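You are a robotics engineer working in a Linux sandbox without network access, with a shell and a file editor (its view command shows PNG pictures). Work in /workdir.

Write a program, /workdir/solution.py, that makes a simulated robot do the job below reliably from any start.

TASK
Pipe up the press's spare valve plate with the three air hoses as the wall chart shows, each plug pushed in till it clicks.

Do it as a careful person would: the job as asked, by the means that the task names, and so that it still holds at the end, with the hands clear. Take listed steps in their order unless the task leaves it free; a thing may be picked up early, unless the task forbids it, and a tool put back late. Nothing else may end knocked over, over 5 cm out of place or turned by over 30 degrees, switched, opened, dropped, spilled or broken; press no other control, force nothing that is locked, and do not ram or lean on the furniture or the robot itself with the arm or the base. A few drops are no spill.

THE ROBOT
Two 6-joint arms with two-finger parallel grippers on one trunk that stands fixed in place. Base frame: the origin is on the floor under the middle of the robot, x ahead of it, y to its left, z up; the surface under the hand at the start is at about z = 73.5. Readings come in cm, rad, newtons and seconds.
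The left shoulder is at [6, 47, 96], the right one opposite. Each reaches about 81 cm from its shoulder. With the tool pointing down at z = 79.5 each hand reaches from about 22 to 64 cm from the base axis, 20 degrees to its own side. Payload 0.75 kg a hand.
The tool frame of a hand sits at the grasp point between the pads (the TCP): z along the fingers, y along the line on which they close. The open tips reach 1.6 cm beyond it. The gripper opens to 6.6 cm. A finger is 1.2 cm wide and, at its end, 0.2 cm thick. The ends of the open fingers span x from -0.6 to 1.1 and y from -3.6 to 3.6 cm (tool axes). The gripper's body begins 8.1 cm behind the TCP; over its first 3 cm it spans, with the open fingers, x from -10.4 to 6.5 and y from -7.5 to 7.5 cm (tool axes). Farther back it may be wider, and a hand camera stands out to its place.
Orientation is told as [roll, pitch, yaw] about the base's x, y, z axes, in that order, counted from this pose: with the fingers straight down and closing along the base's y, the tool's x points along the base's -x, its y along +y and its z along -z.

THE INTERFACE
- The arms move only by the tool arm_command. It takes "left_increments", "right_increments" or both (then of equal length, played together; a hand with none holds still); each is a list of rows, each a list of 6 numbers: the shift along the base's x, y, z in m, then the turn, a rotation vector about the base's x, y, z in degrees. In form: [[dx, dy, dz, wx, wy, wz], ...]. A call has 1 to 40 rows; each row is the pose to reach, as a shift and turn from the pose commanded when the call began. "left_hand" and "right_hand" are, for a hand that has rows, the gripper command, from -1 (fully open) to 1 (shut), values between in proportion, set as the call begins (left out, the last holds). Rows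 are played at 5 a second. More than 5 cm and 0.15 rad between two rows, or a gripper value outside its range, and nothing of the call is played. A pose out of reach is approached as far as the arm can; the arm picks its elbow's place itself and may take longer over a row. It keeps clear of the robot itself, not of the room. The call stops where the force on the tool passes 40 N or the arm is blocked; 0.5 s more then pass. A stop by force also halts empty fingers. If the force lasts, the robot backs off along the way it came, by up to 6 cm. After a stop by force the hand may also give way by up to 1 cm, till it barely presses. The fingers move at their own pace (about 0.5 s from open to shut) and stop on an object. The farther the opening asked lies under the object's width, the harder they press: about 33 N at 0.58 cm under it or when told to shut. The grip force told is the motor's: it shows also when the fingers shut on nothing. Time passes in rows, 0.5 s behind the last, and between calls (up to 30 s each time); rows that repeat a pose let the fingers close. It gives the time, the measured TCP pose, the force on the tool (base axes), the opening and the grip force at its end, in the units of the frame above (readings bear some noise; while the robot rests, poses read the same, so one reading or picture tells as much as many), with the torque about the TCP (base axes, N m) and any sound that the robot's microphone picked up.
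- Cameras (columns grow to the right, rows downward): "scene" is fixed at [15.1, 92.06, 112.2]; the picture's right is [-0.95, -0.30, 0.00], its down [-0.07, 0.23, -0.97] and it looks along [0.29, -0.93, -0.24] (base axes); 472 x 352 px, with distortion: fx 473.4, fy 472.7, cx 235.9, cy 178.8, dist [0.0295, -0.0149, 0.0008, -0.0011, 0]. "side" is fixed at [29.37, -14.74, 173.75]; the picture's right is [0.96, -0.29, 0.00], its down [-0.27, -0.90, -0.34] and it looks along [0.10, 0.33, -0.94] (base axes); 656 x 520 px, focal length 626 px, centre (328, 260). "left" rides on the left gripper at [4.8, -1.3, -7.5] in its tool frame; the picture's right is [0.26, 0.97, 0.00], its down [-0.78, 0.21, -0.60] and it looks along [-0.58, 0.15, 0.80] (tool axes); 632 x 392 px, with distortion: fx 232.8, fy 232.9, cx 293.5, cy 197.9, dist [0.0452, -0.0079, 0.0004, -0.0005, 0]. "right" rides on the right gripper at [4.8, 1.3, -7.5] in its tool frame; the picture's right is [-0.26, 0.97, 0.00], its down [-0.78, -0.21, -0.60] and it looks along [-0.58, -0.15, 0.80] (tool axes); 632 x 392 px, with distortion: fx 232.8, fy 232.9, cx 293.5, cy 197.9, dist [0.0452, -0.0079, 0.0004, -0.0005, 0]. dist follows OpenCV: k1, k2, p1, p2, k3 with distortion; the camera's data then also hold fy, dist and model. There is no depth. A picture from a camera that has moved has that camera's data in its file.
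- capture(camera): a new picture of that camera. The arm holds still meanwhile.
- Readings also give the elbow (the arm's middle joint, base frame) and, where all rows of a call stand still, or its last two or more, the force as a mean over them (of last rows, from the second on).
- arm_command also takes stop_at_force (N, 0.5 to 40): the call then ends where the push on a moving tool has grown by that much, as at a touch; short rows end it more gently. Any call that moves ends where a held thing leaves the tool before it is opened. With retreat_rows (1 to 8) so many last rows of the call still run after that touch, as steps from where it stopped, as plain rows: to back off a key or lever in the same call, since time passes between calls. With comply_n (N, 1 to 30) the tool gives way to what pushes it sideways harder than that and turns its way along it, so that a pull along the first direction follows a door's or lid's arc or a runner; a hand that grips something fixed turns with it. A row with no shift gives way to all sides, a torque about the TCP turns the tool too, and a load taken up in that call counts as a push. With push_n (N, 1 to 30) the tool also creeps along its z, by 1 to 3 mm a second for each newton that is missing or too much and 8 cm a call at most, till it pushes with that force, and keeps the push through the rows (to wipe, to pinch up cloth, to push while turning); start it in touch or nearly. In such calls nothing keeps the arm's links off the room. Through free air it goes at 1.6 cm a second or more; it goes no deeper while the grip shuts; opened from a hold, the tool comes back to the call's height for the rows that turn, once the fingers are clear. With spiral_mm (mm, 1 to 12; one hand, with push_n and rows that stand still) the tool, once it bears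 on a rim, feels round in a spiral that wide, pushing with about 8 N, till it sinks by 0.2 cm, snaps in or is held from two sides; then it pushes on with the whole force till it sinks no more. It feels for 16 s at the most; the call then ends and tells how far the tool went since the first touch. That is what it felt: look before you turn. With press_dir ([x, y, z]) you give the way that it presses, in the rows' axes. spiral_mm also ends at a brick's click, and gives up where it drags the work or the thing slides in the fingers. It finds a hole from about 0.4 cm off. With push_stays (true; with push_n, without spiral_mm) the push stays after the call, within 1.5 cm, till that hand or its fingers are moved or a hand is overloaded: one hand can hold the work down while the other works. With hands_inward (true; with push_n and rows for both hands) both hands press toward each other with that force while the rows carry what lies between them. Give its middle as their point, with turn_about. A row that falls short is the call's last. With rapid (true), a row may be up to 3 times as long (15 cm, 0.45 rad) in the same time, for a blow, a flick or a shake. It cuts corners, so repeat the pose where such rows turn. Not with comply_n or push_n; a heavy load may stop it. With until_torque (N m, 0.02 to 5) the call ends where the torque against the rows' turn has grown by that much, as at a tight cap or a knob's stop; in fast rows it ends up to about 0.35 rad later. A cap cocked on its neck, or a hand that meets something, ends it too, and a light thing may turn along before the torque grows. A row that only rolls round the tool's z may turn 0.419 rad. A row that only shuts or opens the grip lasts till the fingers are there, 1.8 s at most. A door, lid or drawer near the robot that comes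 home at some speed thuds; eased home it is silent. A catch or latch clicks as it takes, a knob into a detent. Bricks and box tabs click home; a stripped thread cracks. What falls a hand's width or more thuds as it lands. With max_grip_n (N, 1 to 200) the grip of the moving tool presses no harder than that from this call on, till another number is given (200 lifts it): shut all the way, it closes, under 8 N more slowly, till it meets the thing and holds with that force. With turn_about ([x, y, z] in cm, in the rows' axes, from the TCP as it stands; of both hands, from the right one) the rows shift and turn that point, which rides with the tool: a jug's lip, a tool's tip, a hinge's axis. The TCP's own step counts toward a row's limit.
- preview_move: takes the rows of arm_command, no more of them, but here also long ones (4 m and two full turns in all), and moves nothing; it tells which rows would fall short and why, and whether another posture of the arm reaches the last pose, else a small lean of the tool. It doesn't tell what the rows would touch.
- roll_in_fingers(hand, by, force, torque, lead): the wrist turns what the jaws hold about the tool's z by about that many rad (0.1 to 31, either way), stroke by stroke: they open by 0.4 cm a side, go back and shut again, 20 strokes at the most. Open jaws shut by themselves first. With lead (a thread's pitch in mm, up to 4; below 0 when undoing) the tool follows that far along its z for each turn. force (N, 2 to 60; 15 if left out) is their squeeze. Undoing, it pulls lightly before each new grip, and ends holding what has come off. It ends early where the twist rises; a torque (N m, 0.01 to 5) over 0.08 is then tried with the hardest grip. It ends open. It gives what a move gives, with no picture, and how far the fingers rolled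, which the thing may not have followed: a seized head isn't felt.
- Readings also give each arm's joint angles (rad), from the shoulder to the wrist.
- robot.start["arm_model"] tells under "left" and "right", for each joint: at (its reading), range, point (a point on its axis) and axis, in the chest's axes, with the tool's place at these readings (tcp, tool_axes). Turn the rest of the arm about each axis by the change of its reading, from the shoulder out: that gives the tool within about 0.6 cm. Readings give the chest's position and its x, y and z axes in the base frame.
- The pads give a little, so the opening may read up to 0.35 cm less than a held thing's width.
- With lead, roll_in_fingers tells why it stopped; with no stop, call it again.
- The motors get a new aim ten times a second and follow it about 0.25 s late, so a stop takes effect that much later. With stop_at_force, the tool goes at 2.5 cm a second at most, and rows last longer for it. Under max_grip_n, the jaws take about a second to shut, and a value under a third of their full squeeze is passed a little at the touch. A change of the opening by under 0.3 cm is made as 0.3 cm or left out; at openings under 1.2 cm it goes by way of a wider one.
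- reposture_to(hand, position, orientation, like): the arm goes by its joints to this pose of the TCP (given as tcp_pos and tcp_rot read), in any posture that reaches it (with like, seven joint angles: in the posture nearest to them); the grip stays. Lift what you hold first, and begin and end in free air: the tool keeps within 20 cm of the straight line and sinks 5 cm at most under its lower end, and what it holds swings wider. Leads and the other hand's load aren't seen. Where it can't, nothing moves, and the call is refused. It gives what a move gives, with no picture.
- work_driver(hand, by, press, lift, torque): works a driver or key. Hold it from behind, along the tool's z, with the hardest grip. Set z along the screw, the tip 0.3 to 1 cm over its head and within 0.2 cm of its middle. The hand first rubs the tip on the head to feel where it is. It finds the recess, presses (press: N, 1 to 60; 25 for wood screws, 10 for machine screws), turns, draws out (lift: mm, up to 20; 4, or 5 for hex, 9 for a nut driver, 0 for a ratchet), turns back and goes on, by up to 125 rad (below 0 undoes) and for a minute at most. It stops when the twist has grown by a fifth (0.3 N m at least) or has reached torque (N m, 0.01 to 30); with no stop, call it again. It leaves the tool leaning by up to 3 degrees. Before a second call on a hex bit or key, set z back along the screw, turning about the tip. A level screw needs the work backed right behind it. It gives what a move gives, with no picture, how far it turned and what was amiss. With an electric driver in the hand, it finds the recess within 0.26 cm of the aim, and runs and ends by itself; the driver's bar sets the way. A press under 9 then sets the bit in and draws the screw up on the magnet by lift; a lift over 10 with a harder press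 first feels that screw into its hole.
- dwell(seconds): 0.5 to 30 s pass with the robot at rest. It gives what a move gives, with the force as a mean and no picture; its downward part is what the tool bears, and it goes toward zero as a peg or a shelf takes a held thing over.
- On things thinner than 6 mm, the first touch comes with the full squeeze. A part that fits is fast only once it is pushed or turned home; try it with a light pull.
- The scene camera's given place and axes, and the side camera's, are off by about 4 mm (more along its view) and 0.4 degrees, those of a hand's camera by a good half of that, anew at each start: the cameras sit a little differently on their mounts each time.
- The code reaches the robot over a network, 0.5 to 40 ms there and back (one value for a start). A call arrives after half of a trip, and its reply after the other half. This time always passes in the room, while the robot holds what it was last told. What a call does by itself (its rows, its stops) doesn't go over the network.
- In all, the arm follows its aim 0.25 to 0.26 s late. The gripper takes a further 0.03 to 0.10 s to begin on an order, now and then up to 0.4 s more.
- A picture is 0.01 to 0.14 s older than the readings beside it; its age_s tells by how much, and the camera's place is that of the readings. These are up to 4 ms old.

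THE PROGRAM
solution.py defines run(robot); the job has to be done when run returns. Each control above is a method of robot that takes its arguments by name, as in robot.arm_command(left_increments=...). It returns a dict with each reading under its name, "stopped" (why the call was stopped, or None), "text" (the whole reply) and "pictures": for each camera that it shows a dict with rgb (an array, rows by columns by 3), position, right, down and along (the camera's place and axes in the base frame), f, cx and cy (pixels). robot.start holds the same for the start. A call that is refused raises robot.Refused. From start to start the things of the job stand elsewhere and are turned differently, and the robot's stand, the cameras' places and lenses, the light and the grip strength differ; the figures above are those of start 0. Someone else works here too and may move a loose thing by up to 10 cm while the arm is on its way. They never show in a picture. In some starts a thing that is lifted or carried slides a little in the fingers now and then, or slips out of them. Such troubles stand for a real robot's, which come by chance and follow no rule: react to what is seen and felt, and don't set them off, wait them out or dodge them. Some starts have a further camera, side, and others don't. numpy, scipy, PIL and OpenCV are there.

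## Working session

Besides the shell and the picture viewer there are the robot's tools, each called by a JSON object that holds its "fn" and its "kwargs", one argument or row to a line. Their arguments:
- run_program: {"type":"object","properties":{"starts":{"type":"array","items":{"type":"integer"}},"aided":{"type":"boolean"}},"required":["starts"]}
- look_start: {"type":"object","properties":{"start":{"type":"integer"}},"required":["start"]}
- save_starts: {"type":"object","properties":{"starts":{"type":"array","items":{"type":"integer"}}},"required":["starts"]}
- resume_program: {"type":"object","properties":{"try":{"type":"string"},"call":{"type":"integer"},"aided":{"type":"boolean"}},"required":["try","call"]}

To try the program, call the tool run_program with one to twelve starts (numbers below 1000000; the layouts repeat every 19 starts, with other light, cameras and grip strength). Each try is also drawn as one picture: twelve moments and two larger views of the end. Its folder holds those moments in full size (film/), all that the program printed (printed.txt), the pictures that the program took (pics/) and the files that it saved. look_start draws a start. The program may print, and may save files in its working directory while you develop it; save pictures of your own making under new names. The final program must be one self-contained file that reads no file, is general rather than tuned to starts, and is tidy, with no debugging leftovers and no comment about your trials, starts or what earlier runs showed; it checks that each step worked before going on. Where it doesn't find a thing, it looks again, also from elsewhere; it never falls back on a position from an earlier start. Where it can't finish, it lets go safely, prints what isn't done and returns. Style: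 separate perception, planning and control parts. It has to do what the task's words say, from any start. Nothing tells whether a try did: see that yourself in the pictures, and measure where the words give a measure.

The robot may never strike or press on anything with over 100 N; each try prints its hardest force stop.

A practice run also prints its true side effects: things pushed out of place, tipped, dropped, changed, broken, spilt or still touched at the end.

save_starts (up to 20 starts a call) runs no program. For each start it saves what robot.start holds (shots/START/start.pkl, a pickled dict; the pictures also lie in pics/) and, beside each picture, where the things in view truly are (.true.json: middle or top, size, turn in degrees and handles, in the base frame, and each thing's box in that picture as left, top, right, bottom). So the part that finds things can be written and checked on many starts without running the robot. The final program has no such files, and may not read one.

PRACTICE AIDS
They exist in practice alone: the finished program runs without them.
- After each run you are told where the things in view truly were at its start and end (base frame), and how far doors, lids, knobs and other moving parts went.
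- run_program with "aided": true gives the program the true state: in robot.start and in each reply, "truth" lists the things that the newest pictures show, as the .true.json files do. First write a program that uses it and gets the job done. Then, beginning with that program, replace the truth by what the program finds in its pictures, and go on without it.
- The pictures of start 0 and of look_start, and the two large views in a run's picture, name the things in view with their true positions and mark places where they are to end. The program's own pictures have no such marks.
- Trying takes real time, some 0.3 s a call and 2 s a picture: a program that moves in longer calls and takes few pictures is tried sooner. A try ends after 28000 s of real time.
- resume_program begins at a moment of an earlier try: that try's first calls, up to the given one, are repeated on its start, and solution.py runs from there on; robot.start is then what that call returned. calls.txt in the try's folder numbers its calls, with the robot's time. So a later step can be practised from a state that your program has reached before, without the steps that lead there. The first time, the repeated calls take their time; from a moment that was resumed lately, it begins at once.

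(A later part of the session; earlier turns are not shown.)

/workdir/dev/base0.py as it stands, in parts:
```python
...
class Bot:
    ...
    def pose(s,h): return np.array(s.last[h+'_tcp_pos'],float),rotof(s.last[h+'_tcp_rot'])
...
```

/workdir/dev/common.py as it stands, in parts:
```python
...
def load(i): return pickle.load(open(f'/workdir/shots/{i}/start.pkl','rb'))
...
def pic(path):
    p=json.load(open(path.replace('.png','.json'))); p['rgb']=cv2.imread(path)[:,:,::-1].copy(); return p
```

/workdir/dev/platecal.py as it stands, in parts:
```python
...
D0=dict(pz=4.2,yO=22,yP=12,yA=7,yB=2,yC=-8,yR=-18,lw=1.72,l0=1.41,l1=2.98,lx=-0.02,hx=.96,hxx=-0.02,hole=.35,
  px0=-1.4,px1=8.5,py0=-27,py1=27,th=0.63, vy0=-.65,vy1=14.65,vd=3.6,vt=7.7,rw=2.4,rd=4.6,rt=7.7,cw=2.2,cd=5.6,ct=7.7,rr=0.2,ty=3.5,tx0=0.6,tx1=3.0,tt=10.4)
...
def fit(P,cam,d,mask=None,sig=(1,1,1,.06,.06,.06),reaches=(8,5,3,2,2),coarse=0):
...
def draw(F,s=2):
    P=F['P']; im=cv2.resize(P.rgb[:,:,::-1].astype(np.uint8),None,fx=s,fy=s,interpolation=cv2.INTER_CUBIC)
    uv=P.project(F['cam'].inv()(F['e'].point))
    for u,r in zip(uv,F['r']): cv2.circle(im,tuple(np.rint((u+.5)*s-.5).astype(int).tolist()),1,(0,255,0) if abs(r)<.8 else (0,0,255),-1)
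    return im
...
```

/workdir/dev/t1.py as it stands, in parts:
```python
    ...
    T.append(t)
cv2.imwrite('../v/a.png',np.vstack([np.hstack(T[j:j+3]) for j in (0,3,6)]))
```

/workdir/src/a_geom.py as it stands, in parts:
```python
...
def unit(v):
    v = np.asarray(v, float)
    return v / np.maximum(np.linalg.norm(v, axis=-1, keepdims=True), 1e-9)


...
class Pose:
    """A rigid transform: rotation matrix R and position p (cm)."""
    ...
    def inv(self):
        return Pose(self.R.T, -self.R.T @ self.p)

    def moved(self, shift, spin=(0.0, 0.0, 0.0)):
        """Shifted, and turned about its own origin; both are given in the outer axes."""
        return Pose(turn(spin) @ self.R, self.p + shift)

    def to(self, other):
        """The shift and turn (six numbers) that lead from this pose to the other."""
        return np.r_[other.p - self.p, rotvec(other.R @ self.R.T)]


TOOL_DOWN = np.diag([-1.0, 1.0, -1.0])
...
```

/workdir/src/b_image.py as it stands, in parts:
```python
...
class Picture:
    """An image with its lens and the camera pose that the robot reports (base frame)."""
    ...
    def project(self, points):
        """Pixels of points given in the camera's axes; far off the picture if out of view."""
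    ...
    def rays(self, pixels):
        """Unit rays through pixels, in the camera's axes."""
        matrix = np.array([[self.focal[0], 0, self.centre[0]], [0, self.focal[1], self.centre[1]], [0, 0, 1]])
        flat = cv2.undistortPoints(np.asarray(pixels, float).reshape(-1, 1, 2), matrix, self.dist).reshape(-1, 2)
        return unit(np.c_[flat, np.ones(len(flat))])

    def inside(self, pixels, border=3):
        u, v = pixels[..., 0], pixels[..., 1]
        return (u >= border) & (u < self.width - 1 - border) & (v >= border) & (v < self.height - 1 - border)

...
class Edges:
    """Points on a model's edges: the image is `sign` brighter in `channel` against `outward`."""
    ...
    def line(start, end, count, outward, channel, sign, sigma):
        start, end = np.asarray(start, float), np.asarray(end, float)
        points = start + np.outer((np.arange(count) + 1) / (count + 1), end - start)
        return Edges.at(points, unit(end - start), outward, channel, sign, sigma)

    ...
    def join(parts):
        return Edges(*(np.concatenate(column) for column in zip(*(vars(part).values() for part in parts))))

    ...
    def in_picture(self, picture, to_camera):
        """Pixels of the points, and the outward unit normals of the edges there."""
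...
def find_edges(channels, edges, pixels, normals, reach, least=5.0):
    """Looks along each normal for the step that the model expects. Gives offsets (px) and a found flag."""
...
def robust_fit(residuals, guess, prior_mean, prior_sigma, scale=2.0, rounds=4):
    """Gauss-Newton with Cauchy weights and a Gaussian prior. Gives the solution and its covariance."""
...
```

{"fn": "run_program", "kwargs": {
  "starts": [1,4,7,14],
  "aided": true
}}

```text
start 1: the program ran to its end; ended at 64 s after 59 calls; force stops 0; side effects: none; picture: runs/005_start1/film.png
truly, at the start (base frame, cm): red air hose middle [39.8, 20.5, 73.9]; red hose plug middle [49.0, 27.0, 74.2], turned -84.0 degrees; red hose plug middle [50.1, 16.1, 74.2], turned -84.0 degrees; blue air hose middle [28.3, 27.1, 73.9]; blue hose plug middle [38.2, 32.8, 74.2], turned -90.0 degrees; blue hose plug middle [38.0, 20.7, 74.3], turned -94.0 degrees; yellow air hose middle [37.6, 2.5, 73.9]; yellow hose plug middle [48.7, 4.2, 74.2], turned -110.0 degrees; yellow hose plug middle [44.9, -6.1, 74.2], turned -110.0 degrees; cork filler middle [23.5, 49.8, 75.1], turned 0.0 degrees; chestnut lift middle [30.1, 58.5, 75.2], turned 0.0 degrees; ribbed heel tip middle [22.5, 58.5, 75.3], turned -90.0 degrees
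truly, at the end (base frame, cm): red air hose middle [39.8, 20.5, 73.9]; red hose plug middle [49.0, 27.0, 74.2], turned -84.0 degrees; red hose plug middle [50.1, 16.1, 74.2], turned -84.0 degrees; blue air hose middle [28.3, 27.1, 73.9]; blue hose plug middle [38.2, 32.8, 74.2], turned -90.0 degrees; blue hose plug middle [38.0, 20.7, 74.3], turned -94.0 degrees; yellow air hose middle [37.6, 2.7, 73.9]; yellow hose plug middle [49.1, 5.8, 74.2], turned -102.0 degrees; yellow hose plug middle [44.9, -6.1, 74.2], turned -110.0 degrees; cork filler middle [23.5, 49.8, 75.1], turned 0.0 degrees; chestnut lift middle [30.1, 58.5, 75.2], turned 0.0 degrees; ribbed heel tip middle [22.5, 58.5, 75.3], turned -90.0 degrees; white flannel cloth middle [40.6, -55.0, 75.7], its own corners [[40.2, -55.7, 73.6], [48.8, -64.8, 73.6], [40.6, -61.0, 79.6], [38.1, -41.5, 73.6]], 30% lying open; soling parts board middle [18.5, 60.0, 74.2], turned -90.0 degrees; right-foot leather outsole middle [18.5, 69.0, 75.1], turned 0.0 degrees; star nut middle [37.5, 70.5, 74.4], turned 90.0 degrees
 [0.6, -2.1, 3.2] w 1.36 0.1 
left t 19.6 [40.06 24.58 93.65] err [-0.15  0.38 -1.85] [1.29 1.6  0.52] F [0.5, 0.4, -5.4] w 3.28 0.0 
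left t 21.6 [46.11 16.56 84.88] err [-0.13  0.02  1.38] [ 0.35 -1.8  -0.27] F [-6.1, 8.3, 1.0] w 1.36 0.1 
left t 23.0 [47.57 11.   78.93] err [ 0.02  0.19 -0.07] [0.31 0.35 0.14] F [-5.5, 6.5, 3.8] w 6.59 0.1 
left t 24.6 [48.43  0.16 78.85] err [ 0.11 -0.06 -0.15] [ 0.17 -0.48  0.18] F [-6.8, 9.3, 3.5] w 3.3 0.0 
left t 27.0 [47.33 23.59 79.33] err [-0.36 -0.39 -1.17] [0.42 1.67 0.02] F [7.3, -6.1, -5.4] w 1.39 0.0 
left t 29.0 [42.26 13.92 90.86] err [0.39 0.19 1.36] [ 0.47 -1.75 -0.41] F [-5.7, 9.1, -0.5] w 3.3 0.0 
left t 30.8 [45.84 10.14 80.62] err [-0.11 -0.08  0.12] [-0.23  0.22  0.02] F [-2.0, 2.7, 3.6] w 6.59 0.0 
left t 34.0 [30.48 34.6  99.72] err [ 0.48 -0.4  -0.28] [0.11 0.43 0.13] F [3.8, -3.3, -1.7] w 6.59 0.1 
right t 37.8 [49.09 -3.57 80.32] err [-0.01 -0.46 -0.18] [-0.34 -0.01 -0.48] F [-5.4, -8.6, 3.4] w 6.59 0.2 
right t 39.8 [40.82 -5.14 93.38] err [ 0.25  0.21 -2.12] [-1.68  1.16  0.31] F [-0.4, 0.0, -5.1] w 3.3 0.1 
right t 41.5 [39.78 -5.79 96.21] err [-0.18  0.25  0.71] [-0.2  -0.76 -0.31] F [6.3, 10.0, -0.8] w 6.59 0.0 
right t 43.7 [47.28  0.22 80.2 ] err [-0.31 -0.47  1.2 ] [ 1.35 -0.69  0.07] F [-4.7, -6.7, 4.2] w 6.59 0.1 
right t 45.7 [48.87 -5.07 80.68] err [ 0.31 -0.03  0.18] [ 0.45 -0.32  0.43] F [-6.7, -10.8, 1.7] w 6.59 0.0 
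right t 47.9 [47.47 -3.82 81.49] err [-0.32  0.09 -2.01] [-1.62  1.55 -0.21] F [5.4, 9.2, -5.8] w 6.59 0.0 
right t 49.5 [49.54 -0.56 80.95] err [ 0.28 -0.06  1.95] [ 0.98 -1.59  0.7 ] F [-8.1, -12.2, 2.0] w 6.59 0.0 
right t 50.9 [47.43 -4.3  77.08] err [-0.46 -0.16 -1.92] [-1.56  1.05 -0.29] F [6.9, 10.1, -5.5] w 6.59 0.0 
right t 52.5 [47.58 -3.02 81.  ] err [0.24 0.38 2.  ] [ 1.87 -1.11 -0.09] F [-9.0, -11.1, 1.2] w 6.59 0.1 
right t 54.1 [46.63  5.64 83.23] err [ 0.1  -0.34 -0.27] [-0.95  0.39 -0.16] F [-7.7, -13.3, 1.9] w 1.39 0.1 
right t 55.7 [47.05 -2.72 77.1 ] err [-0.22 -0.09 -1.9 ] [-0.68  0.96  0.36] F [8.5, 11.1, -5.6] w 6.59 0.1 
right t 57.1 [47.22 -7.22 79.32] err [-0.16  0.18  0.32] [ 0.02  0.04 -0.8 ] F [7.8, 9.1, -4.0] w 6.59 0.1 
right t 58.5 [46.31 -1.13 80.88] err [0.33 0.   1.88] [ 1.61 -0.77  0.7 ] F [-6.5, -11.8, 2.4] w 6.59 0.0 
right t 60.7 [40.64 -8.18 93.65] err [ 0.04  0.32 -1.85] [-1.68  1.28 -0.07] F [-0.4, -0.9, -4.5] w 3.3 0.0 
right t 63.5 [ 30.55 -34.53 102.21] err [0.55 0.47 2.21] [ 0.79 -1.86  0.32] F [7.1, 3.9, 1.9] w 3.3 0.0

start 4: the program ran to its end; ended at 61 s after 59 calls; force stops 0; side effects: none; picture: runs/005_start4/film.png
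truly, at the start (base frame, cm): red air hose middle [29.3, 5.1, 73.9]; red hose plug middle [37.8, 12.4, 74.2], turned -78.0 degrees; red hose plug middle [40.0, 1.8, 74.2], turned -79.0 degrees; blue air hose middle [29.8, 35.0, 73.9]; blue hose plug middle [41.0, 36.1, 74.2], turned -114.0 degrees; blue hose plug middle [36.6, 26.0, 74.2], turned -114.0 degrees; yellow air hose middle [31.4, -2.3, 74.4]; yellow hose plug middle [42.2, -7.2, 74.3], turned -141.0 degrees; yellow hose plug middle [32.1, -13.4, 74.2], turned -145.0 degrees
truly, at the end (base frame, cm): red air hose middle [29.3, 5.1, 73.9]; red hose plug middle [37.8, 12.4, 74.2], turned -78.0 degrees; red hose plug middle [40.0, 1.8, 74.2], turned -79.0 degrees; blue air hose middle [29.8, 35.0, 73.9]; blue hose plug middle [41.0, 36.1, 74.2], turned -114.0 degrees; blue hose plug middle [36.6, 26.0, 74.2], turned -114.0 degrees; yellow air hose middle [31.4, -2.3, 74.4]; yellow hose plug middle [42.2, -7.2, 74.3], turned -141.0 degrees; yellow hose plug middle [32.1, -13.4, 74.2], turned -145.0 degrees; white flannel cloth middle [35.6, -55.0, 75.7], its own corners [[35.2, -55.7, 73.6], [43.8, -64.7, 73.6], [35.6, -61.0, 79.6], [33.1, -41.5, 73.6]], 30% lying open; chestnut lift middle [25.1, 58.5, 75.2], turned 0.0 degrees; soling parts board middle [13.5, 60.0, 74.2], turned -90.0 degrees; star nut middle [32.5, 70.5, 74.4], turned 90.0 degrees
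, -7.2, -4.5] w 6.57 0.1 
left t 17.6 [43.   -6.91 81.51] err [0.23 0.29 1.01] [-1.31 -0.22  0.53] F [-5.5, 11.7, 1.4] w 1.36 0.0 
left t 19.4 [43.5   3.61 77.67] err [-0.3  -0.11 -1.33] [ 0.76  0.46 -0.43] F [6.1, -9.2, -2.9] w 3.25 0.1 
left t 21.4 [40.01 14.12 90.01] err [ 0.42 -0.41  0.51] [ 0.93 -0.56 -0.16] F [6.6, -8.7, -1.2] w 1.36 0.0 
left t 23.5 [34.03  1.48 96.61] err [0.1  0.3  1.11] [-1.39  0.72  0.68] F [-4.2, 10.8, -2.3] w 3.25 0.0 
left t 25.6 [43.6   5.23 79.06] err [-0.36  0.1   0.06] [ 0.45 -0.07 -1.07] F [-5.6, 7.7, 2.7] w 1.36 0.2 
left t 27.8 [36.21 12.14 94.48] err [ 0.4  -0.52 -1.02] [0.68 0.27 0.25] F [5.8, -8.2, -0.1] w 6.6 0.0 
left t 29.5 [33.23 11.15 95.66] err [0.1  0.3  0.16] [0.29 0.68 0.81] F [5.9, -8.0, 0.4] w 6.6 0.1 
left t 32.0 [ 30.02  34.73 101.12] err [ 0.02 -0.27  1.12] [-1.19 -1.   -0.51] F [5.8, -4.4, 1.6] w 6.6 0.0 
right t 35.3 [36.95  0.19 89.24] err [-0.15 -0.42 -0.26] [-0.36 -0.37  0.64] F [-5.3, -13.8, -0.4] w 6.6 0.0 
right t 36.9 [36.95 -0.97 87.81] err [-0.04  0.08 -1.69] [-1.94  0.81 -0.2 ] F [5.2, 11.5, -1.5] w 3.29 0.0 
right t 39.0 [34.7  -1.69 95.93] err [-0.06  0.1   0.43] [ 0.76  1.26 -1.25] F [-3.9, -4.3, -5.5] w 3.29 0.0 
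right t 41.0 [34.71 -3.53 96.84] err [ 0.18 -0.04  1.34] [ 0.55 -1.46  0.78] F [-7.1, -12.9, -5.0] w 3.29 0.0 
right t 42.1 [37.09 -7.92 94.02] err [-0.04  0.29 -1.48] [-1.19  1.11  0.04] F [8.8, 12.8, -0.4] w 6.6 0.0 
right t 44.1 [37.02 -6.27 89.48] err [ 0.06 -0.38 -0.02] [0.21 1.11 0.15] F [6.1, 10.6, -1.3] w 3.29 0.1 
right t 46.2 [41.88  5.25 81.8 ] err [-0.16 -0.26  1.3 ] [ 0.26 -1.67  0.34] F [-4.2, -11.8, 2.3] w 6.6 0.0 
right t 47.6 [43.32  2.57 77.39] err [-0.2  -0.   -1.61] [-0.87  0.8  -0.22] F [0.8, 0.7, -2.8] w 6.6 0.1 
right t 49.1 [43.58 -2.44 78.78] err [ 0.15 -0.08 -0.22] [-0.38  0.16  0.74] F [6.0, 10.4, -4.8] w 6.6 0.1 
right t 50.5 [41.48 -5.14 83.18] err [-0.3  -0.03 -0.32] [-0.93  0.19 -0.09] F [-1.5, -2.0, -4.8] w 6.6 0.0 
right t 52.1 [ 38.38 -10.43  90.67] err [0.43 0.49 1.17] [ 1.26  0.26 -0.92] F [5.9, 9.1, -1.5] w 1.4 0.0 
right t 54.0 [43.49 -0.13 81.46] err [-0.02 -0.18  0.96] [ 0.33 -1.    0.98] F [-7.6, -15.4, 0.6] w 1.4 0.1 
right t 55.8 [44.06 -5.12 81.82] err [-0.2   0.02 -1.68] [-1.53  0.66 -0.37] F [5.1, 10.7, -4.7] w 1.4 0.0 
right t 57.7 [40.19 -3.66 89.02] err [ 0.11 -0.25 -0.48] [-0.06  1.31 -0.47] F [0.6, -1.3, -4.9] w 3.29 0.0 
right t 60.9 [ 30.42 -34.14 102.6 ] err [0.42 0.86 2.6 ] [ 1.96 -1.3  -0.55] F [5.7, 4.7, 2.4] w 3.29 0.0

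start 7: the program ran to its end; ended at 68 s after 59 calls; force stops 0; side effects: none; picture: runs/005_start7/film.png
truly, at the start (base frame, cm): red air hose middle [23.6, 4.1, 74.1]; red hose plug middle [29.5, 13.2, 74.3], turned -62.0 degrees; red hose plug middle [34.3, 5.4, 74.2], turned -54.0 degrees; blue air hose middle [26.2, 12.0, 73.9]; blue hose plug middle [33.0, 20.8, 74.2], turned -67.0 degrees; blue hose plug middle [37.5, 10.8, 74.2], turned -67.0 degrees; yellow air hose middle [27.2, -10.2, 73.9]; yellow hose plug middle [34.4, -1.6, 74.2], turned -69.0 degrees; yellow hose plug middle [38.3, -11.8, 74.2], turned -69.0 degrees
truly, at the end (base frame, cm): red air hose middle [23.6, 4.1, 74.1]; red hose plug middle [29.5, 13.2, 74.3], turned -62.0 degrees; red hose plug middle [34.3, 5.4, 74.2], turned -54.0 degrees; blue air hose middle [26.2, 12.0, 73.9]; blue hose plug middle [33.0, 20.8, 74.2], turned -67.0 degrees; blue hose plug middle [37.5, 10.8, 74.2], turned -67.0 degrees; yellow air hose middle [27.2, -10.2, 73.9]; yellow hose plug middle [34.4, -1.6, 74.2], turned -69.0 degrees; yellow hose plug middle [38.3, -11.8, 74.2], turned -69.0 degrees; white flannel cloth middle [30.6, -55.0, 75.7], its own corners [[30.2, -55.7, 73.6], [38.8, -64.8, 73.6], [30.6, -61.0, 79.6], [28.1, -41.5, 73.6]], 30% lying open; chestnut lift middle [20.1, 58.5, 75.2], turned 0.0 degrees; soling parts board middle [8.5, 60.0, 74.2], turned -90.0 degrees; star nut middle [27.5, 70.5, 74.4], turned 90.0 degrees
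[5.4, -4.9, -5.2] w 6.59 0.1 
left t 21.0 [31.28 13.6  95.9 ] err [0.01 0.16 0.4 ] [ 0.02 -0.72  0.51] F [-4.1, 9.1, -2.8] w 1.38 0.0 
left t 23.0 [36.38 16.79 79.49] err [ 0.11 -0.4   0.49] [-0.7  -0.17 -0.39] F [0.0, -2.0, 3.4] w 1.38 0.0 
left t 24.9 [34.42  4.53 88.93] err [-0.1   0.48 -0.57] [0.74 0.39 0.03] F [-4.5, 8.0, -0.8] w 3.26 0.1 
left t 27.1 [36.58 -7.   83.16] err [-0.    0.04 -0.34] [ 0.7  -0.34 -0.  ] F [-6.5, 15.5, -0.6] w 6.59 0.0 
left t 29.1 [37.86 10.73 79.47] err [-0.25  0.08 -1.03] [ 1.14  1.23 -0.16] F [4.3, -9.3, -4.4] w 1.34 0.1 
left t 30.5 [37.85 18.34 84.01] err [ 0.07 -0.29  0.51] [-0.55 -0.31  0.21] F [4.9, -6.9, -3.2] w 1.34 0.0 
left t 32.7 [33.68  1.48 90.29] err [0.29 0.21 0.79] [-1.31 -0.26  0.32] F [-4.8, 10.9, -1.1] w 6.56 0.0 
left t 35.9 [ 30.23  34.42 100.09] err [ 0.23 -0.58  0.09] [0.   0.09 0.  ] F [6.1, -5.1, 1.8] w 6.56 0.2 
right t 40.0 [35.97  9.37 83.14] err [ 0.03 -0.41 -0.36] [-0.88 -0.46  0.08] F [-4.8, -13.4, 1.2] w 1.38 0.0 
right t 41.2 [40.23  8.74 80.63] err [-0.08  0.37  0.13] [ 0.24 -0.06  0.01] F [0.8, 3.9, 2.4] w 6.59 0.0 
right t 43.6 [31.53 -5.13 94.49] err [ 0.1   0.28 -1.01] [-1.18  0.19 -0.27] F [3.6, 9.7, -0.5] w 3.3 0.1 
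right t 46.0 [37.66  9.16 79.92] err [-0.33 -0.62  0.92] [0.92 0.33 0.29] F [-6.3, -13.5, 2.8] w 1.41 0.0 
right t 48.1 [28.61  5.17 93.93] err [ 0.61  0.46 -1.57] [-1.    0.26 -0.43] F [5.2, 12.3, -1.2] w 3.3 0.1 
right t 49.9 [31.02 -5.52 90.05] err [-0.46  0.08  0.55] [-0.37 -0.29  0.9 ] F [3.4, 9.7, -2.9] w 1.41 0.0 
right t 51.9 [ 35.25 -10.21  89.69] err [ 0.18 -0.13  0.19] [ 0.79  1.09 -0.89] F [5.1, 6.0, -2.4] w 3.3 0.1 
right t 53.7 [36.04 -4.18 81.61] err [-0.13 -0.65  1.11] [-0.37 -1.04 -0.44] F [-3.3, -7.1, 3.3] w 3.3 0.1 
right t 55.5 [38.21  3.71 78.8 ] err [ 0.1   0.17 -0.2 ] [0.45 0.59 0.54] F [-5.9, -13.1, 1.7] w 6.59 0.1 
right t 57.3 [33.15 -1.15 87.89] err [-0.09  0.37 -1.61] [-1.31  0.33  0.02] F [5.6, 12.7, -2.5] w 6.59 0.0 
right t 59.1 [36.68 -5.12 82.75] err [-0.05  0.23  2.25] [ 1.18 -1.28  0.27] F [1.2, 3.2, 3.2] w 1.38 0.1 
right t 61.2 [40.45  8.44 78.3 ] err [ 0.23 -0.84 -0.7 ] [-0.85  0.23 -0.81] F [-5.6, -12.0, 3.1] w 6.59 0.0 
right t 62.5 [39.95  6.79 78.07] err [-0.47  0.06 -2.43] [-1.06  1.07  0.33] F [9.2, 13.6, -4.1] w 6.59 0.1 
right t 64.5 [32.22  1.21 90.3 ] err [0.5  0.58 0.8 ] [0.47 0.19 0.77] F [4.7, 12.3, -1.9] w 3.3 0.1 
right t 67.9 [ 30.12 -34.69 102.  ] err [0.12 0.31 2.  ] [ 1.46 -0.72 -0.31] F [6.7, 3.8, 2.1] w 3.3 0.0

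start 14: the program ran to its end; ended at 59 s after 59 calls; force stops 0; side effects: none; picture: runs/005_start14/film.png
truly, at the start (base frame, cm): red air hose middle [32.3, -4.1, 74.1]; red hose plug middle [42.7, -2.0, 74.2], turned -110.0 degrees; red hose plug middle [41.0, -11.0, 74.3], turned -100.0 degrees; blue air hose middle [33.6, 18.5, 73.9]; blue hose plug middle [43.7, 23.4, 74.2], turned -93.0 degrees; blue hose plug middle [43.1, 12.4, 74.2], turned -93.0 degrees; yellow air hose middle [34.6, -12.3, 73.9]; yellow hose plug middle [44.2, -6.4, 74.2], turned -88.0 degrees; yellow hose plug middle [44.6, -17.4, 74.2], turned -88.0 degrees; cork filler middle [18.5, 44.8, 75.1], turned 0.0 degrees
truly, at the end (base frame, cm): red air hose middle [32.3, -4.1, 74.1]; red hose plug middle [42.7, -2.0, 74.2], turned -110.0 degrees; red hose plug middle [41.0, -11.0, 74.3], turned -100.0 degrees; blue air hose middle [33.6, 18.5, 73.9]; blue hose plug middle [43.7, 23.4, 74.2], turned -93.0 degrees; blue hose plug middle [43.1, 12.4, 74.2], turned -93.0 degrees; yellow air hose middle [34.6, -12.3, 73.9]; yellow hose plug middle [44.2, -6.4, 74.2], turned -88.0 degrees; yellow hose plug middle [44.6, -17.4, 74.2], turned -88.0 degrees; cork filler middle [18.5, 44.8, 75.1], turned 0.0 degrees; chestnut lift middle [25.1, 53.5, 75.2], turned 0.0 degrees; ribbed heel tip middle [17.5, 53.5, 75.3], turned -90.0 degrees; white flannel cloth middle [35.6, -60.0, 75.7], its own corners [[35.2, -60.7, 73.6], [43.8, -69.8, 73.6], [35.6, -66.0, 79.6], [33.1, -46.5, 73.6]], 30% lying open; soling parts board middle [13.5, 55.0, 74.2], turned -90.0 degrees; star nut middle [32.5, 65.5, 74.4], turned 90.0 degrees; right-foot leather outsole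 middle [13.5, 64.0, 75.1], turned 0.0 degrees
.4] w 6.55 0.0 
left t 15.9 [36.8  13.99 88.37] err [ 0.01 -0.32 -1.13] [ 0.86  1.16 -0.3 ] F [5.6, -7.7, -1.9] w 6.55 0.1 
left t 17.6 [43.8  21.2  82.07] err [ 0.28 -0.25  1.57] [-1.13 -1.44 -0.41] F [1.4, -1.1, 2.9] w 3.28 0.1 
left t 19.6 [37.65  7.4  89.24] err [-0.21  0.5  -0.26] [0.56 0.   0.05] F [-4.9, 7.7, -0.2] w 1.36 0.0 
left t 21.5 [33.58 21.88 94.82] err [ 0.03 -0.28 -0.68] [0.71 1.2  0.06] F [5.5, -6.4, 1.0] w 6.59 0.1 
left t 23.8 [42.08 12.49 81.07] err [-0.27  0.3   0.57] [ 0.14 -1.12 -0.45] F [-3.9, 6.8, 2.1] w 6.59 0.2 
left t 25.8 [37.67 13.55 88.26] err [ 0.07 -0.11 -1.24] [1.22 0.85 0.16] F [4.4, -9.6, -1.9] w 3.28 0.0 
left t 27.1 [38.74  8.34 90.71] err [0.16 0.21 1.21] [-1.36 -0.25  0.38] F [-4.8, 8.2, -0.7] w 6.59 0.0 
left t 29.9 [ 30.05  34.28 100.1 ] err [ 0.05 -0.72  0.1 ] [ 0.11 -0.08 -0.5 ] F [6.2, -4.8, 0.5] w 6.59 0.0 
right t 33.4 [41.79 -1.72 78.82] err [-0.35 -0.9  -0.18] [-0.45 -0.5   0.15] F [-5.0, -10.3, 2.3] w 3.31 0.0 
right t 35.0 [38.83 -2.18 87.54] err [-0.14  0.28 -1.96] [-1.51  1.11  0.09] F [-2.4, -2.5, -4.5] w 3.31 0.0 
right t 36.3 [41.43 -0.78 81.09] err [ 0.3  -0.04  2.09] [ 0.93 -1.45  0.18] F [-6.1, -10.0, 1.5] w 3.31 0.1 
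right t 38.1 [39.91 -2.24 81.7 ] err [ 0.05 -0.16 -1.8 ] [-1.36  0.92 -0.14] F [4.7, 10.2, -4.6] w 6.59 0.0 
right t 39.4 [40.85  1.79 80.72] err [0.01 0.21 1.72] [ 1.37 -1.45  0.01] F [-6.9, -12.9, 2.0] w 6.59 0.0 
right t 41.3 [36.72  4.54 93.11] err [ 0.12  0.32 -2.39] [-1.98  1.16 -0.57] F [-0.3, -2.1, -4.7] w 6.59 0.2 
right t 43.7 [ 44.79 -13.53  81.97] err [-0.49  0.07  1.47] [ 0.7  -1.24  0.48] F [5.8, 6.3, -2.0] w 6.59 0.1 
right t 45.0 [ 42.04 -13.82  79.99] err [ 0.07 -0.54 -0.51] [-0.01  0.84 -0.65] F [5.9, 7.3, -3.7] w 1.36 0.1 
right t 46.8 [42.63 -9.09 80.36] err [-0.01  0.44  1.36] [ 0.04 -1.6  -0.08] F [1.5, 3.9, -0.4] w 6.55 0.0 
right t 48.7 [ 37.96 -11.32  88.12] err [-0.08 -0.42 -1.38] [-1.16  0.84 -0.19] F [-0.1, -1.8, -4.3] w 3.28 0.0 
right t 50.8 [41.54 -6.2  81.93] err [-0.04  0.26  1.43] [1.82 0.8  0.18] F [-5.6, -7.7, 2.3] w 6.55 0.0 
right t 52.8 [45.17 -6.7  78.98] err [ 0.24 -0.1  -0.02] [ 0.16 -0.42  0.28] F [-4.0, -8.3, 2.7] w 6.55 0.2 
right t 54.7 [39.36 -7.49 81.71] err [-0.37 -0.23 -1.79] [-2.18  0.93  0.07] F [0.5, 0.0, -5.5] w 1.36 0.0 
right t 55.8 [43.12 -6.86 84.08] err [0.14 0.11 0.58] [0.37 0.1  0.08] F [-3.2, -3.4, -2.4] w 6.55 0.1 
right t 59.0 [ 30.69 -34.24 101.33] err [0.69 0.76 1.33] [ 1.57 -0.9  -0.63] F [5.9, 4.7, 1.5] w 6.55 0.1
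```

```bash
cd /workdir/dev; cat > fingercal.py <<'E'
from platecal import *
import pickle,glob
from scipy.optimize import least_squares
def mount(h):
    s=1 if h=='left' else -1
    R=np.array([[.26*s,.97,0],[-.78,.21*s,-.6],[-.58,.15*s,.8]]).T; u,_,v=np.linalg.svd(R); return Pose(u@v,[4.8,-1.3*s,-7.5])
def tcp(L,h): return Pose(Rotation.from_euler('xyz',L[h+'_tcp_rot']).as_matrix()@TOOL_DOWN,L[h+'_tcp_pos'])
def dataset():
    out=[]
    for i in (1,4,7,14):
        p,log=pickle.load(open(f'/workdir/runs/005_start{i}/log.pkl','rb'))
        for e in log:
            if e[0]=='cap': out.append((i,e[1],Picture(e[2]['pictures'][e[1]]),e[3],p))
    return out
if __name__=='__main__':
    DS=dataset()
    for h in('left','right'):
        M=[tcp(L,h).inv()@P.pose for i,hh,P,L,p in DS if hh==h]
        print(h,np.mean([m.p for m in M],0).round(3),np.std([m.p for m in M],0),np.degrees(np.mean([mount(h).to(m)[3:] for m in M],0)))
    P=Picture(pic('/workdir/runs/003_start0/pics/018_left.png')); M=mount('left')
    def pr(p,s): return P.project(M.inv()(np.array([p[0],s*(3.3+p[1]),p[2]])))
    def dl(a,b,s,uv):
        a,b=pr(a,s),pr(b,s); t=unit(b-a); return (np.array(uv)-a)@[-t[1],t[0]]
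    def res(x):
        A=[x[0],0,x[1]];C=[x[2],x[3],x[4]];B=[x[5],x[6],-3];D=[x[7],x[8],-1]
        return np.r_[pr(A,-1)-[212.7,142],pr(C,-1)-[212.3,127.3],pr(A,1)-[358,184],pr(C,1)-[367.7,166],dl(A,B,-1,[129.7,279.7]),dl(A,B,1,[378,289.3]),dl(C,D,-1,[129.7,131.7]),dl(C,D,1,[481.3,225.3]),.1*x[6]]
    r=least_squares(res,[-.6,1.6,.6,0,1.6,-1,0,1,1]); print(r.x,r.fun)
E
python3 fingercal.py
```

```text
left [ 4.76 -1.26 -7.47] [0.04 0.03 0.02] [-0.12  0.07  0.16]
right [ 4.72  1.3  -7.44] [0.14 0.08 0.07] [ 0.1   0.08 -0.07]
[-0.06  1.71 -0.03  0.72  3.41 -5.52  2.45  1.09  2.05] [ 5.82  4.75  0.03 -0.1   4.39 -2.95 -0.03  0.12  0.    0.    0.   -0.    0.25]
```

```bash
cd /workdir/dev; cat > t5.py <<'E'
from fingercal import *
DS=dataset(); rows=[]
for h in('left','right'):
    r=[]
    for w in (6.6,3.3,1.37):
        S=[P.rgb for i,hh,P,L,p in DS if hh==h and i==(14 if 1 else 0) and abs(L[h+'_width']-w)<.1]
        im=(255*(np.max(S,0)/255)**.6).astype(np.uint8)[100:,:,::-1].copy()
        for x in range(0,632,50): cv2.line(im,(x,0),(x,6),(0,255,255)); cv2.putText(im,str(x),(x-10,16),0,.35,(0,255,255))
        for y in range(150,392,50): cv2.line(im,(0,y-100),(6,y-100),(0,255,255)); cv2.putText(im,str(y),(8,y-97),0,.35,(0,255,255))
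        r.append(im)
    rows.append(np.hstack(r))
cv2.imwrite('../v/a.png',np.vstack(rows))
E
python3 t5.py
```

```text
(no output)
```

View /workdir/v/a.png

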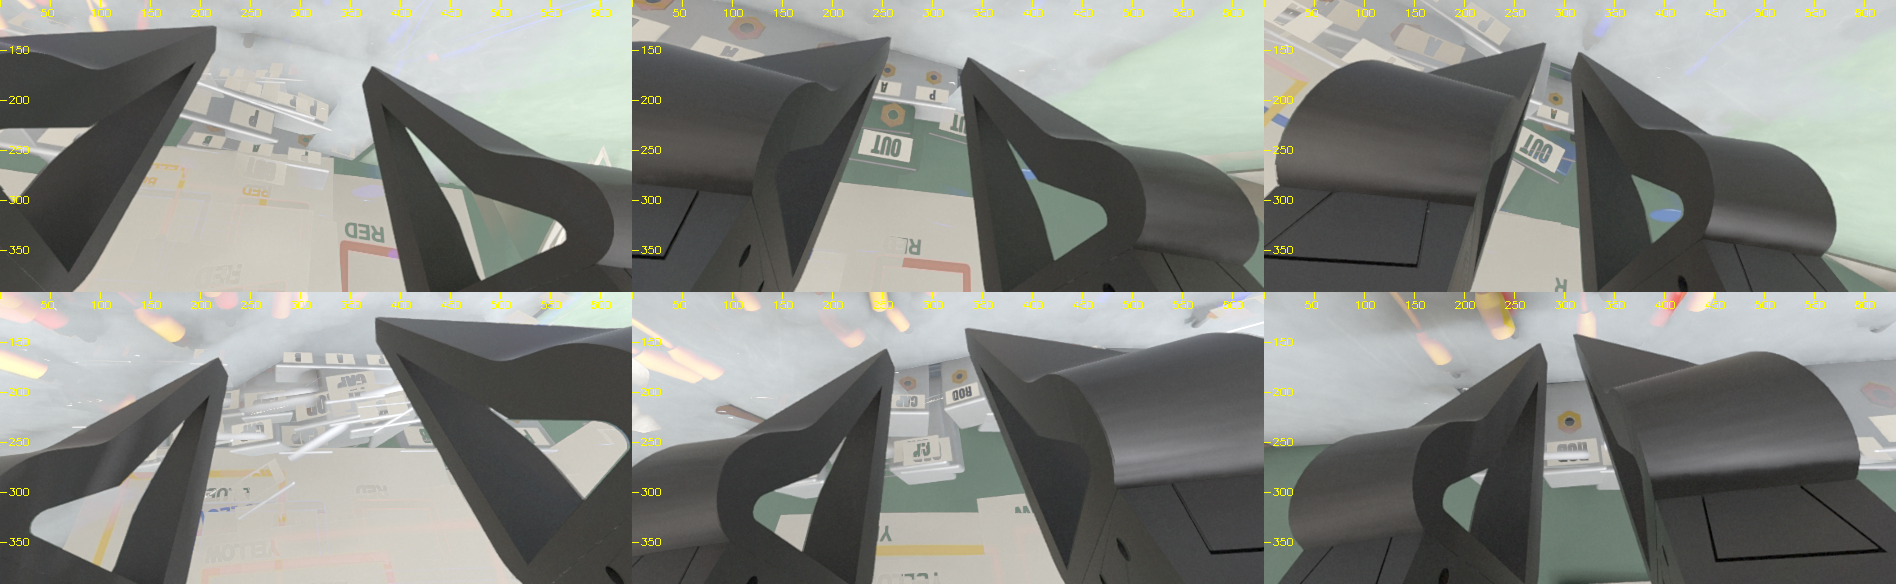

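```bash
cd /workdir/dev; cat > t6.py <<'E'
from fingercal import *
P=Picture(pic('/workdir/runs/003_start0/pics/018_left.png')); 
def mnt(h): 
    s=1 if h=='left' else -1
    m=mount(h); m.p=np.array([4.76,-1.27*s,-7.47]); return m
def pr(p,s,w,h='left'): return P.project(mnt(h).inv()(np.array([p[0],s*(w/2+p[1]),p[2]])))
def dl(a,b,s,w,uv):
    a,b=pr(a,s,w),pr(b,s,w); t=unit(b-a); return (np.array(uv)-a)@[-t[1],t[0]]
def res(x):
    A=x[0:3];C=x[3:6];B=[x[6],x[7],-3];D=[x[8],x[9],-1]
    return np.r_[pr(A,-1,6.55)-[216,149],pr(C,-1,6.55)-[216,126],pr(A,1,6.55)-[362,185],pr(C,1,6.55)-[372,166],pr(C,-1,3.28)-[258,137],pr(A,-1,3.28)-[257,157],pr(C,1,3.28)-[336,157],pr(A,1,3.28)-[329,178],pr(C,-1,1.36)-[282,142],pr(C,1,1.36)-[315,152],pr(A,1,1.36)-[308,172],
     dl(A,B,-1,6.55,[97,361]),dl(A,B,1,6.55,[402,391]),dl(A,B,-1,3.28,[168,385]),dl(A,B,1,3.28,[354,391]),dl(A,B,-1,1.36,[215,360]),dl(A,B,1,1.36,[319,391]),dl(C,D,-1,6.55,[0,135]),dl(C,D,1,6.55,[520,250]),dl(C,D,-1,3.28,[108,162]),dl(C,D,1,3.28,[480,243]),dl(C,D,-1,1.36,[165,173]),dl(C,D,1,1.36,[418,233])]
r=least_squares(res,[-.6,0,1.6,.6,0,1.6,-1,0,1,1]); print(r.x,r.fun)
x0=r.x
def fedges(x,w):
    A=x[0:3];C=x[3:6];B=np.array([x[6],x[7],-3]);D=np.array([x[8],x[9],-1]);parts=[]
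    for s in(-1,1):
        f=lambda p:np.array([p[0],s*(w/2+p[1]),p[2]])
        parts+=[Edges.line(f(A),f(B),14,-s*Y-.3*X,LIGHT,-1,.5),Edges.line(f(A),f(C),5,Z-s*Y,LIGHT,-1,.5),Edges.line(f(C),f(D),12,X+Z,LIGHT,-1,.5)]
    return Edges.join(parts)
DS=[(('r',i,h),h,P,L[h+'_width']) for i,h,P,L,p in dataset()]
for i in range(19):
    s=load(i)
    for h in('left','right'): DS.append((('s',i,h),h,Picture(s['pictures'][h]),s[h+'_width']))
keys=sorted(set(d[0] for d in DS)); off={k:np.zeros(6) for k in keys}; x=x0.copy()
for reach in (9,6,3,2):
    obs=[]
    for k,h,P,w in DS:
        E=fedges(x,w); M=mnt(h).moved(off[k][:3],off[k][3:]); uv,n=E.in_picture(P,M.inv()); o,f=find_edges(P.channels,E,uv,n,reach,12); f&=P.inside(uv); obs.append((f,(uv+o[:,None]*n)[f],n[f]))
    def rk(k,x,d):
        return np.concatenate([((P.project(mnt(h).moved(d[:3],d[3:]).inv()(fedges(x,w).point[f]))-t)*n).sum(1)/.5 for (kk,h,P,w),(f,t,n) in zip(DS,obs) if kk==k])
    for it in range(3):
        H=np.eye(10)*1.;g=H@(x-x0);st={}
        for k in keys:
            r=rk(k,x,off[k]); Ja=np.stack([(rk(k,x+1e-4*e,off[k])-r)/1e-4 for e in np.eye(10)],1); Jb=np.stack([(rk(k,x,off[k]+1e-4*e)-r)/1e-4 for e in np.eye(6)],1)
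            W=1/(1+(r/reach)**2)/(1 if k[0]=='s' else 4); I=np.diag(1/np.array([.2,.2,.2,.004,.004,.004])**2)
            Hb=(Jb.T*W)@Jb+I; Hab=(Ja.T*W)@Jb; gb=(Jb.T*W)@r+I@off[k]; H+=(Ja.T*W)@Ja-Hab@np.linalg.solve(Hb,Hab.T); g+=(Ja.T*W)@r-Hab@np.linalg.solve(Hb,gb); st[k]=(Hb,Hab,gb,r)
        dx=-np.linalg.solve(H,g); x=x+dx
        for k in keys: Hb,Hab,gb,r=st[k]; off[k]=off[k]-np.linalg.solve(Hb,gb+Hab.T@dx)
    print(reach,x.round(3).tolist(),np.median(np.abs(np.concatenate([s[3] for s in st.values()])))*.5)
O=np.array([off[k] for k in keys]); print(O.mean(0),O.std(0),np.abs(O).max(0))
for k in keys:
    if k[0]=='r': print(k,off[k][:3],np.degrees(off[k][3:]),off[('s',)+k[1:]][:3])
E
python3 t6.py
```

```text
[-0.12  0.01  1.48  0.78  0.08  1.68 -1.84  0.51  1.23  1.47] [ 0.48  0.7   1.49  0.92  0.67 -0.78 -0.2  -0.31  0.41  0.39 -1.16  2.09  0.98  0.11 -0.12 -1.67 -0.73  1.18  0.84 -0.14  0.38 -0.49  2.55  2.32 -2.24 -1.81  0.39  0.49
  6.96  1.9   0.6  -1.69 -0.72 11.3 ]
9 [-0.167, 0.005, 1.598, 0.83, 0.04, 1.709, -1.832, 0.47, 1.334, 1.39] 0.20980752735849054
6 [-0.161, 0.001, 1.544, 0.831, 0.041, 1.649, -1.805, 0.461, 1.336, 1.317] 0.16959653168193983
3 [-0.159, 0.0, 1.539, 0.83, 0.041, 1.65, -1.805, 0.46, 1.33, 1.328] 0.13713747025929365
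2 [-0.159, 0.001, 1.54, 0.829, 0.042, 1.651, -1.802, 0.459, 1.33, 1.324] 0.12865371524772692
[-0.    0.01 -0.   -0.   -0.    0.  ] [0.17 0.12 0.21 0.   0.   0.  ] [0.34 0.3  0.57 0.01 0.   0.  ]
('r', 1, 'left') [-0.16  0.    0.27] [ 0.14 -0.01  0.03] [-0.18 -0.03  0.32]
('r', 1, 'right') [-0.02  0.07 -0.04] [-0.    0.02  0.08] [-0.02  0.08 -0.02]
('r', 4, 'left') [-0.03  0.01  0.16] [-0.11  0.11 -0.08] [-0.03  0.    0.18]
('r', 4, 'right') [-0.17 -0.01  0.18] [-0.05 -0.02  0.11] [-0.17  0.    0.2 ]
('r', 7, 'left') [ 0.32 -0.09 -0.27] [-0.05  0.13 -0.07] [ 0.32 -0.11 -0.27]
('r', 7, 'right') [-0.   -0.11 -0.03] [-0.04 -0.13  0.15] [-0.01 -0.1  -0.01]
('r', 14, 'left') [-0.05  0.03  0.06] [-0.11  0.06 -0.07] [-0.06  0.    0.08]
('r', 14, 'right') [-0.04 -0.14  0.08] [ 0.22 -0.01  0.18] [-0.04 -0.15  0.1 ]
```

```bash
cd /workdir/dev; cat > t7.py <<'E'
from fingercal import *
import t4
FA,FC,FB,FD=np.array([[-.16,0,1.54],[.83,.04,1.65],[-1.8,.46,-3],[1.33,1.32,-1]])
def mnt(h): 
    s=1 if h=='left' else -1
    m=mount(h); m.p=np.array([4.76,-1.27*s,-7.47]); return m
def fedges(w):
    parts=[]
    for s in(-1,1):
        f=lambda p:np.array([p[0],s*(w/2+p[1]),p[2]])
        parts+=[Edges.line(f(FA),f(FB),14,-s*Y-.3*X,LIGHT,-1,.5),Edges.line(f(FA),f(FC),5,Z-s*Y,LIGHT,-1,.5),Edges.line(f(FC),f(FD),12,X+Z,LIGHT,-1,.5)]
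    return Edges.join(parts)
def fitmount(P,h,w):
    x=np.zeros(6);E=fedges(w); M=lambda x:mnt(h).moved(x[:3],x[3:])
    for reach in(12,8,4,2):
        uv,n=E.in_picture(P,M(x).inv()); o,f=find_edges(P.channels,E,uv,n,reach,12); f&=P.inside(uv); t=(uv+o[:,None]*n)[f]
        x,_=robust_fit(lambda x:((P.project(M(x).inv()(E.point[f]))-t)*n[f]).sum(1)/.5,x,np.zeros(6),[.2,.2,.25,.004,.004,.004],scale=reach)
    return M(x)
def fmask(P,M,w):
    m=np.zeros((P.height,P.width),np.uint8)
    for s in(-1,1):
        for poly in ([FC,FA,FA+1.9*(FB-FA),[1,6,-6.5],FC+2.4*(FD-FC)],[[2.0,.6,-3.5],[2.0,8,-3.5],[1,8,-7],FA+1.9*(FB-FA)]):
            q=np.array(poly,float); q[:,1]=s*(w/2+q[:,1]); q=np.concatenate([np.linspace(a,b,8) for a,b in zip(q,np.roll(q,-1,0))])
            cv2.fillPoly(m,[np.rint(P.project(M.inv()(q))).astype(np.int32)],1)
    return cv2.dilate(m,np.ones((7,7)))>0
def hosemask2(P):
    r,g,b=cv2.split(P.rgb); return cv2.dilate((((r>g*1.9)&(r>50))|((b>r*2)&(b>70))).astype(np.uint8),np.ones((7,7)))>0
if __name__=='__main__':
    r=Picture(load(0)['pictures']['left']).rays([[293,201]])[0]; M=mnt('left'); d=M.R@r; print(M.p+d*(4/d[2]))
    DS=dataset(); MM={}; out=[]; ims=[]
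    for i,h,P,L,p in DS:
        if (i,h) not in MM: s=load(i); MM[i,h]=fitmount(Picture(s['pictures'][h]),h,s[h+'_width'])
        M=MM[i,h]; m=fmask(P,M,L[h+'_width'])|hosemask2(P)
        tool=P.pose@mnt(h).inv(); cam=Pose(p=p).inv()@tool@M
        F=fit(P,cam,D0,m,coarse=7); F['mask']=m; F['key']=(i,h); F['L']=L; F['tool']=Pose(p=p).inv()@tool; F['M']=M; out.append(F)
        if len(out)%14==3: im=draw(F,1); im[m,0]=120; ims.append(im[::2,::2])
    cv2.imwrite('../v/a.png',np.vstack([np.hstack(ims[:4]),np.hstack(ims[4:])]))
    pickle.dump(out,open('/tmp/fits.pkl','wb'))
    print(np.array([np.sum(np.abs(F['r'])<.8)/F['tot'] for F in out]))
E
time python3 t7.py
```

```text
[ 1.79 -0.5  -3.47]
[0.88 0.88 0.86 0.85 0.85 0.86 0.83 0.81 0.88 0.77 0.89 0.87 0.84 0.81 0.8  0.9  0.84 0.8  0.73 0.84 0.89 0.77 0.94 0.9  0.81 0.95 0.89 0.83 0.89 0.7  0.91 0.9  0.69
 0.91 0.8  0.92 0.69 0.87 0.84 0.88 0.82 0.77 0.91 0.85 0.79 0.85 0.87 0.87 0.78 0.63 0.7  0.84 0.84 0.81 0.83 0.89 0.81 0.75 0.84 0.84 0.68 0.82 0.8  0.86 0.67 0.85
 0.83 0.77 0.91 0.89 0.86 0.77 0.81 0.76 0.82 0.86 0.92 0.9  0.76 0.88 0.9  0.73 0.73 0.88 0.95 0.79 0.76 0.76 0.82 0.85 0.84 0.86 0.8  0.89 0.81 0.8  0.93 0.81 0.86
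 0.87 0.87 0.78 0.77 0.81 0.92 0.93 0.89 0.92 0.79 0.47 0.87 0.91]
real	1m2.207s
user	0m59.707s
sys	0m2.671s
```

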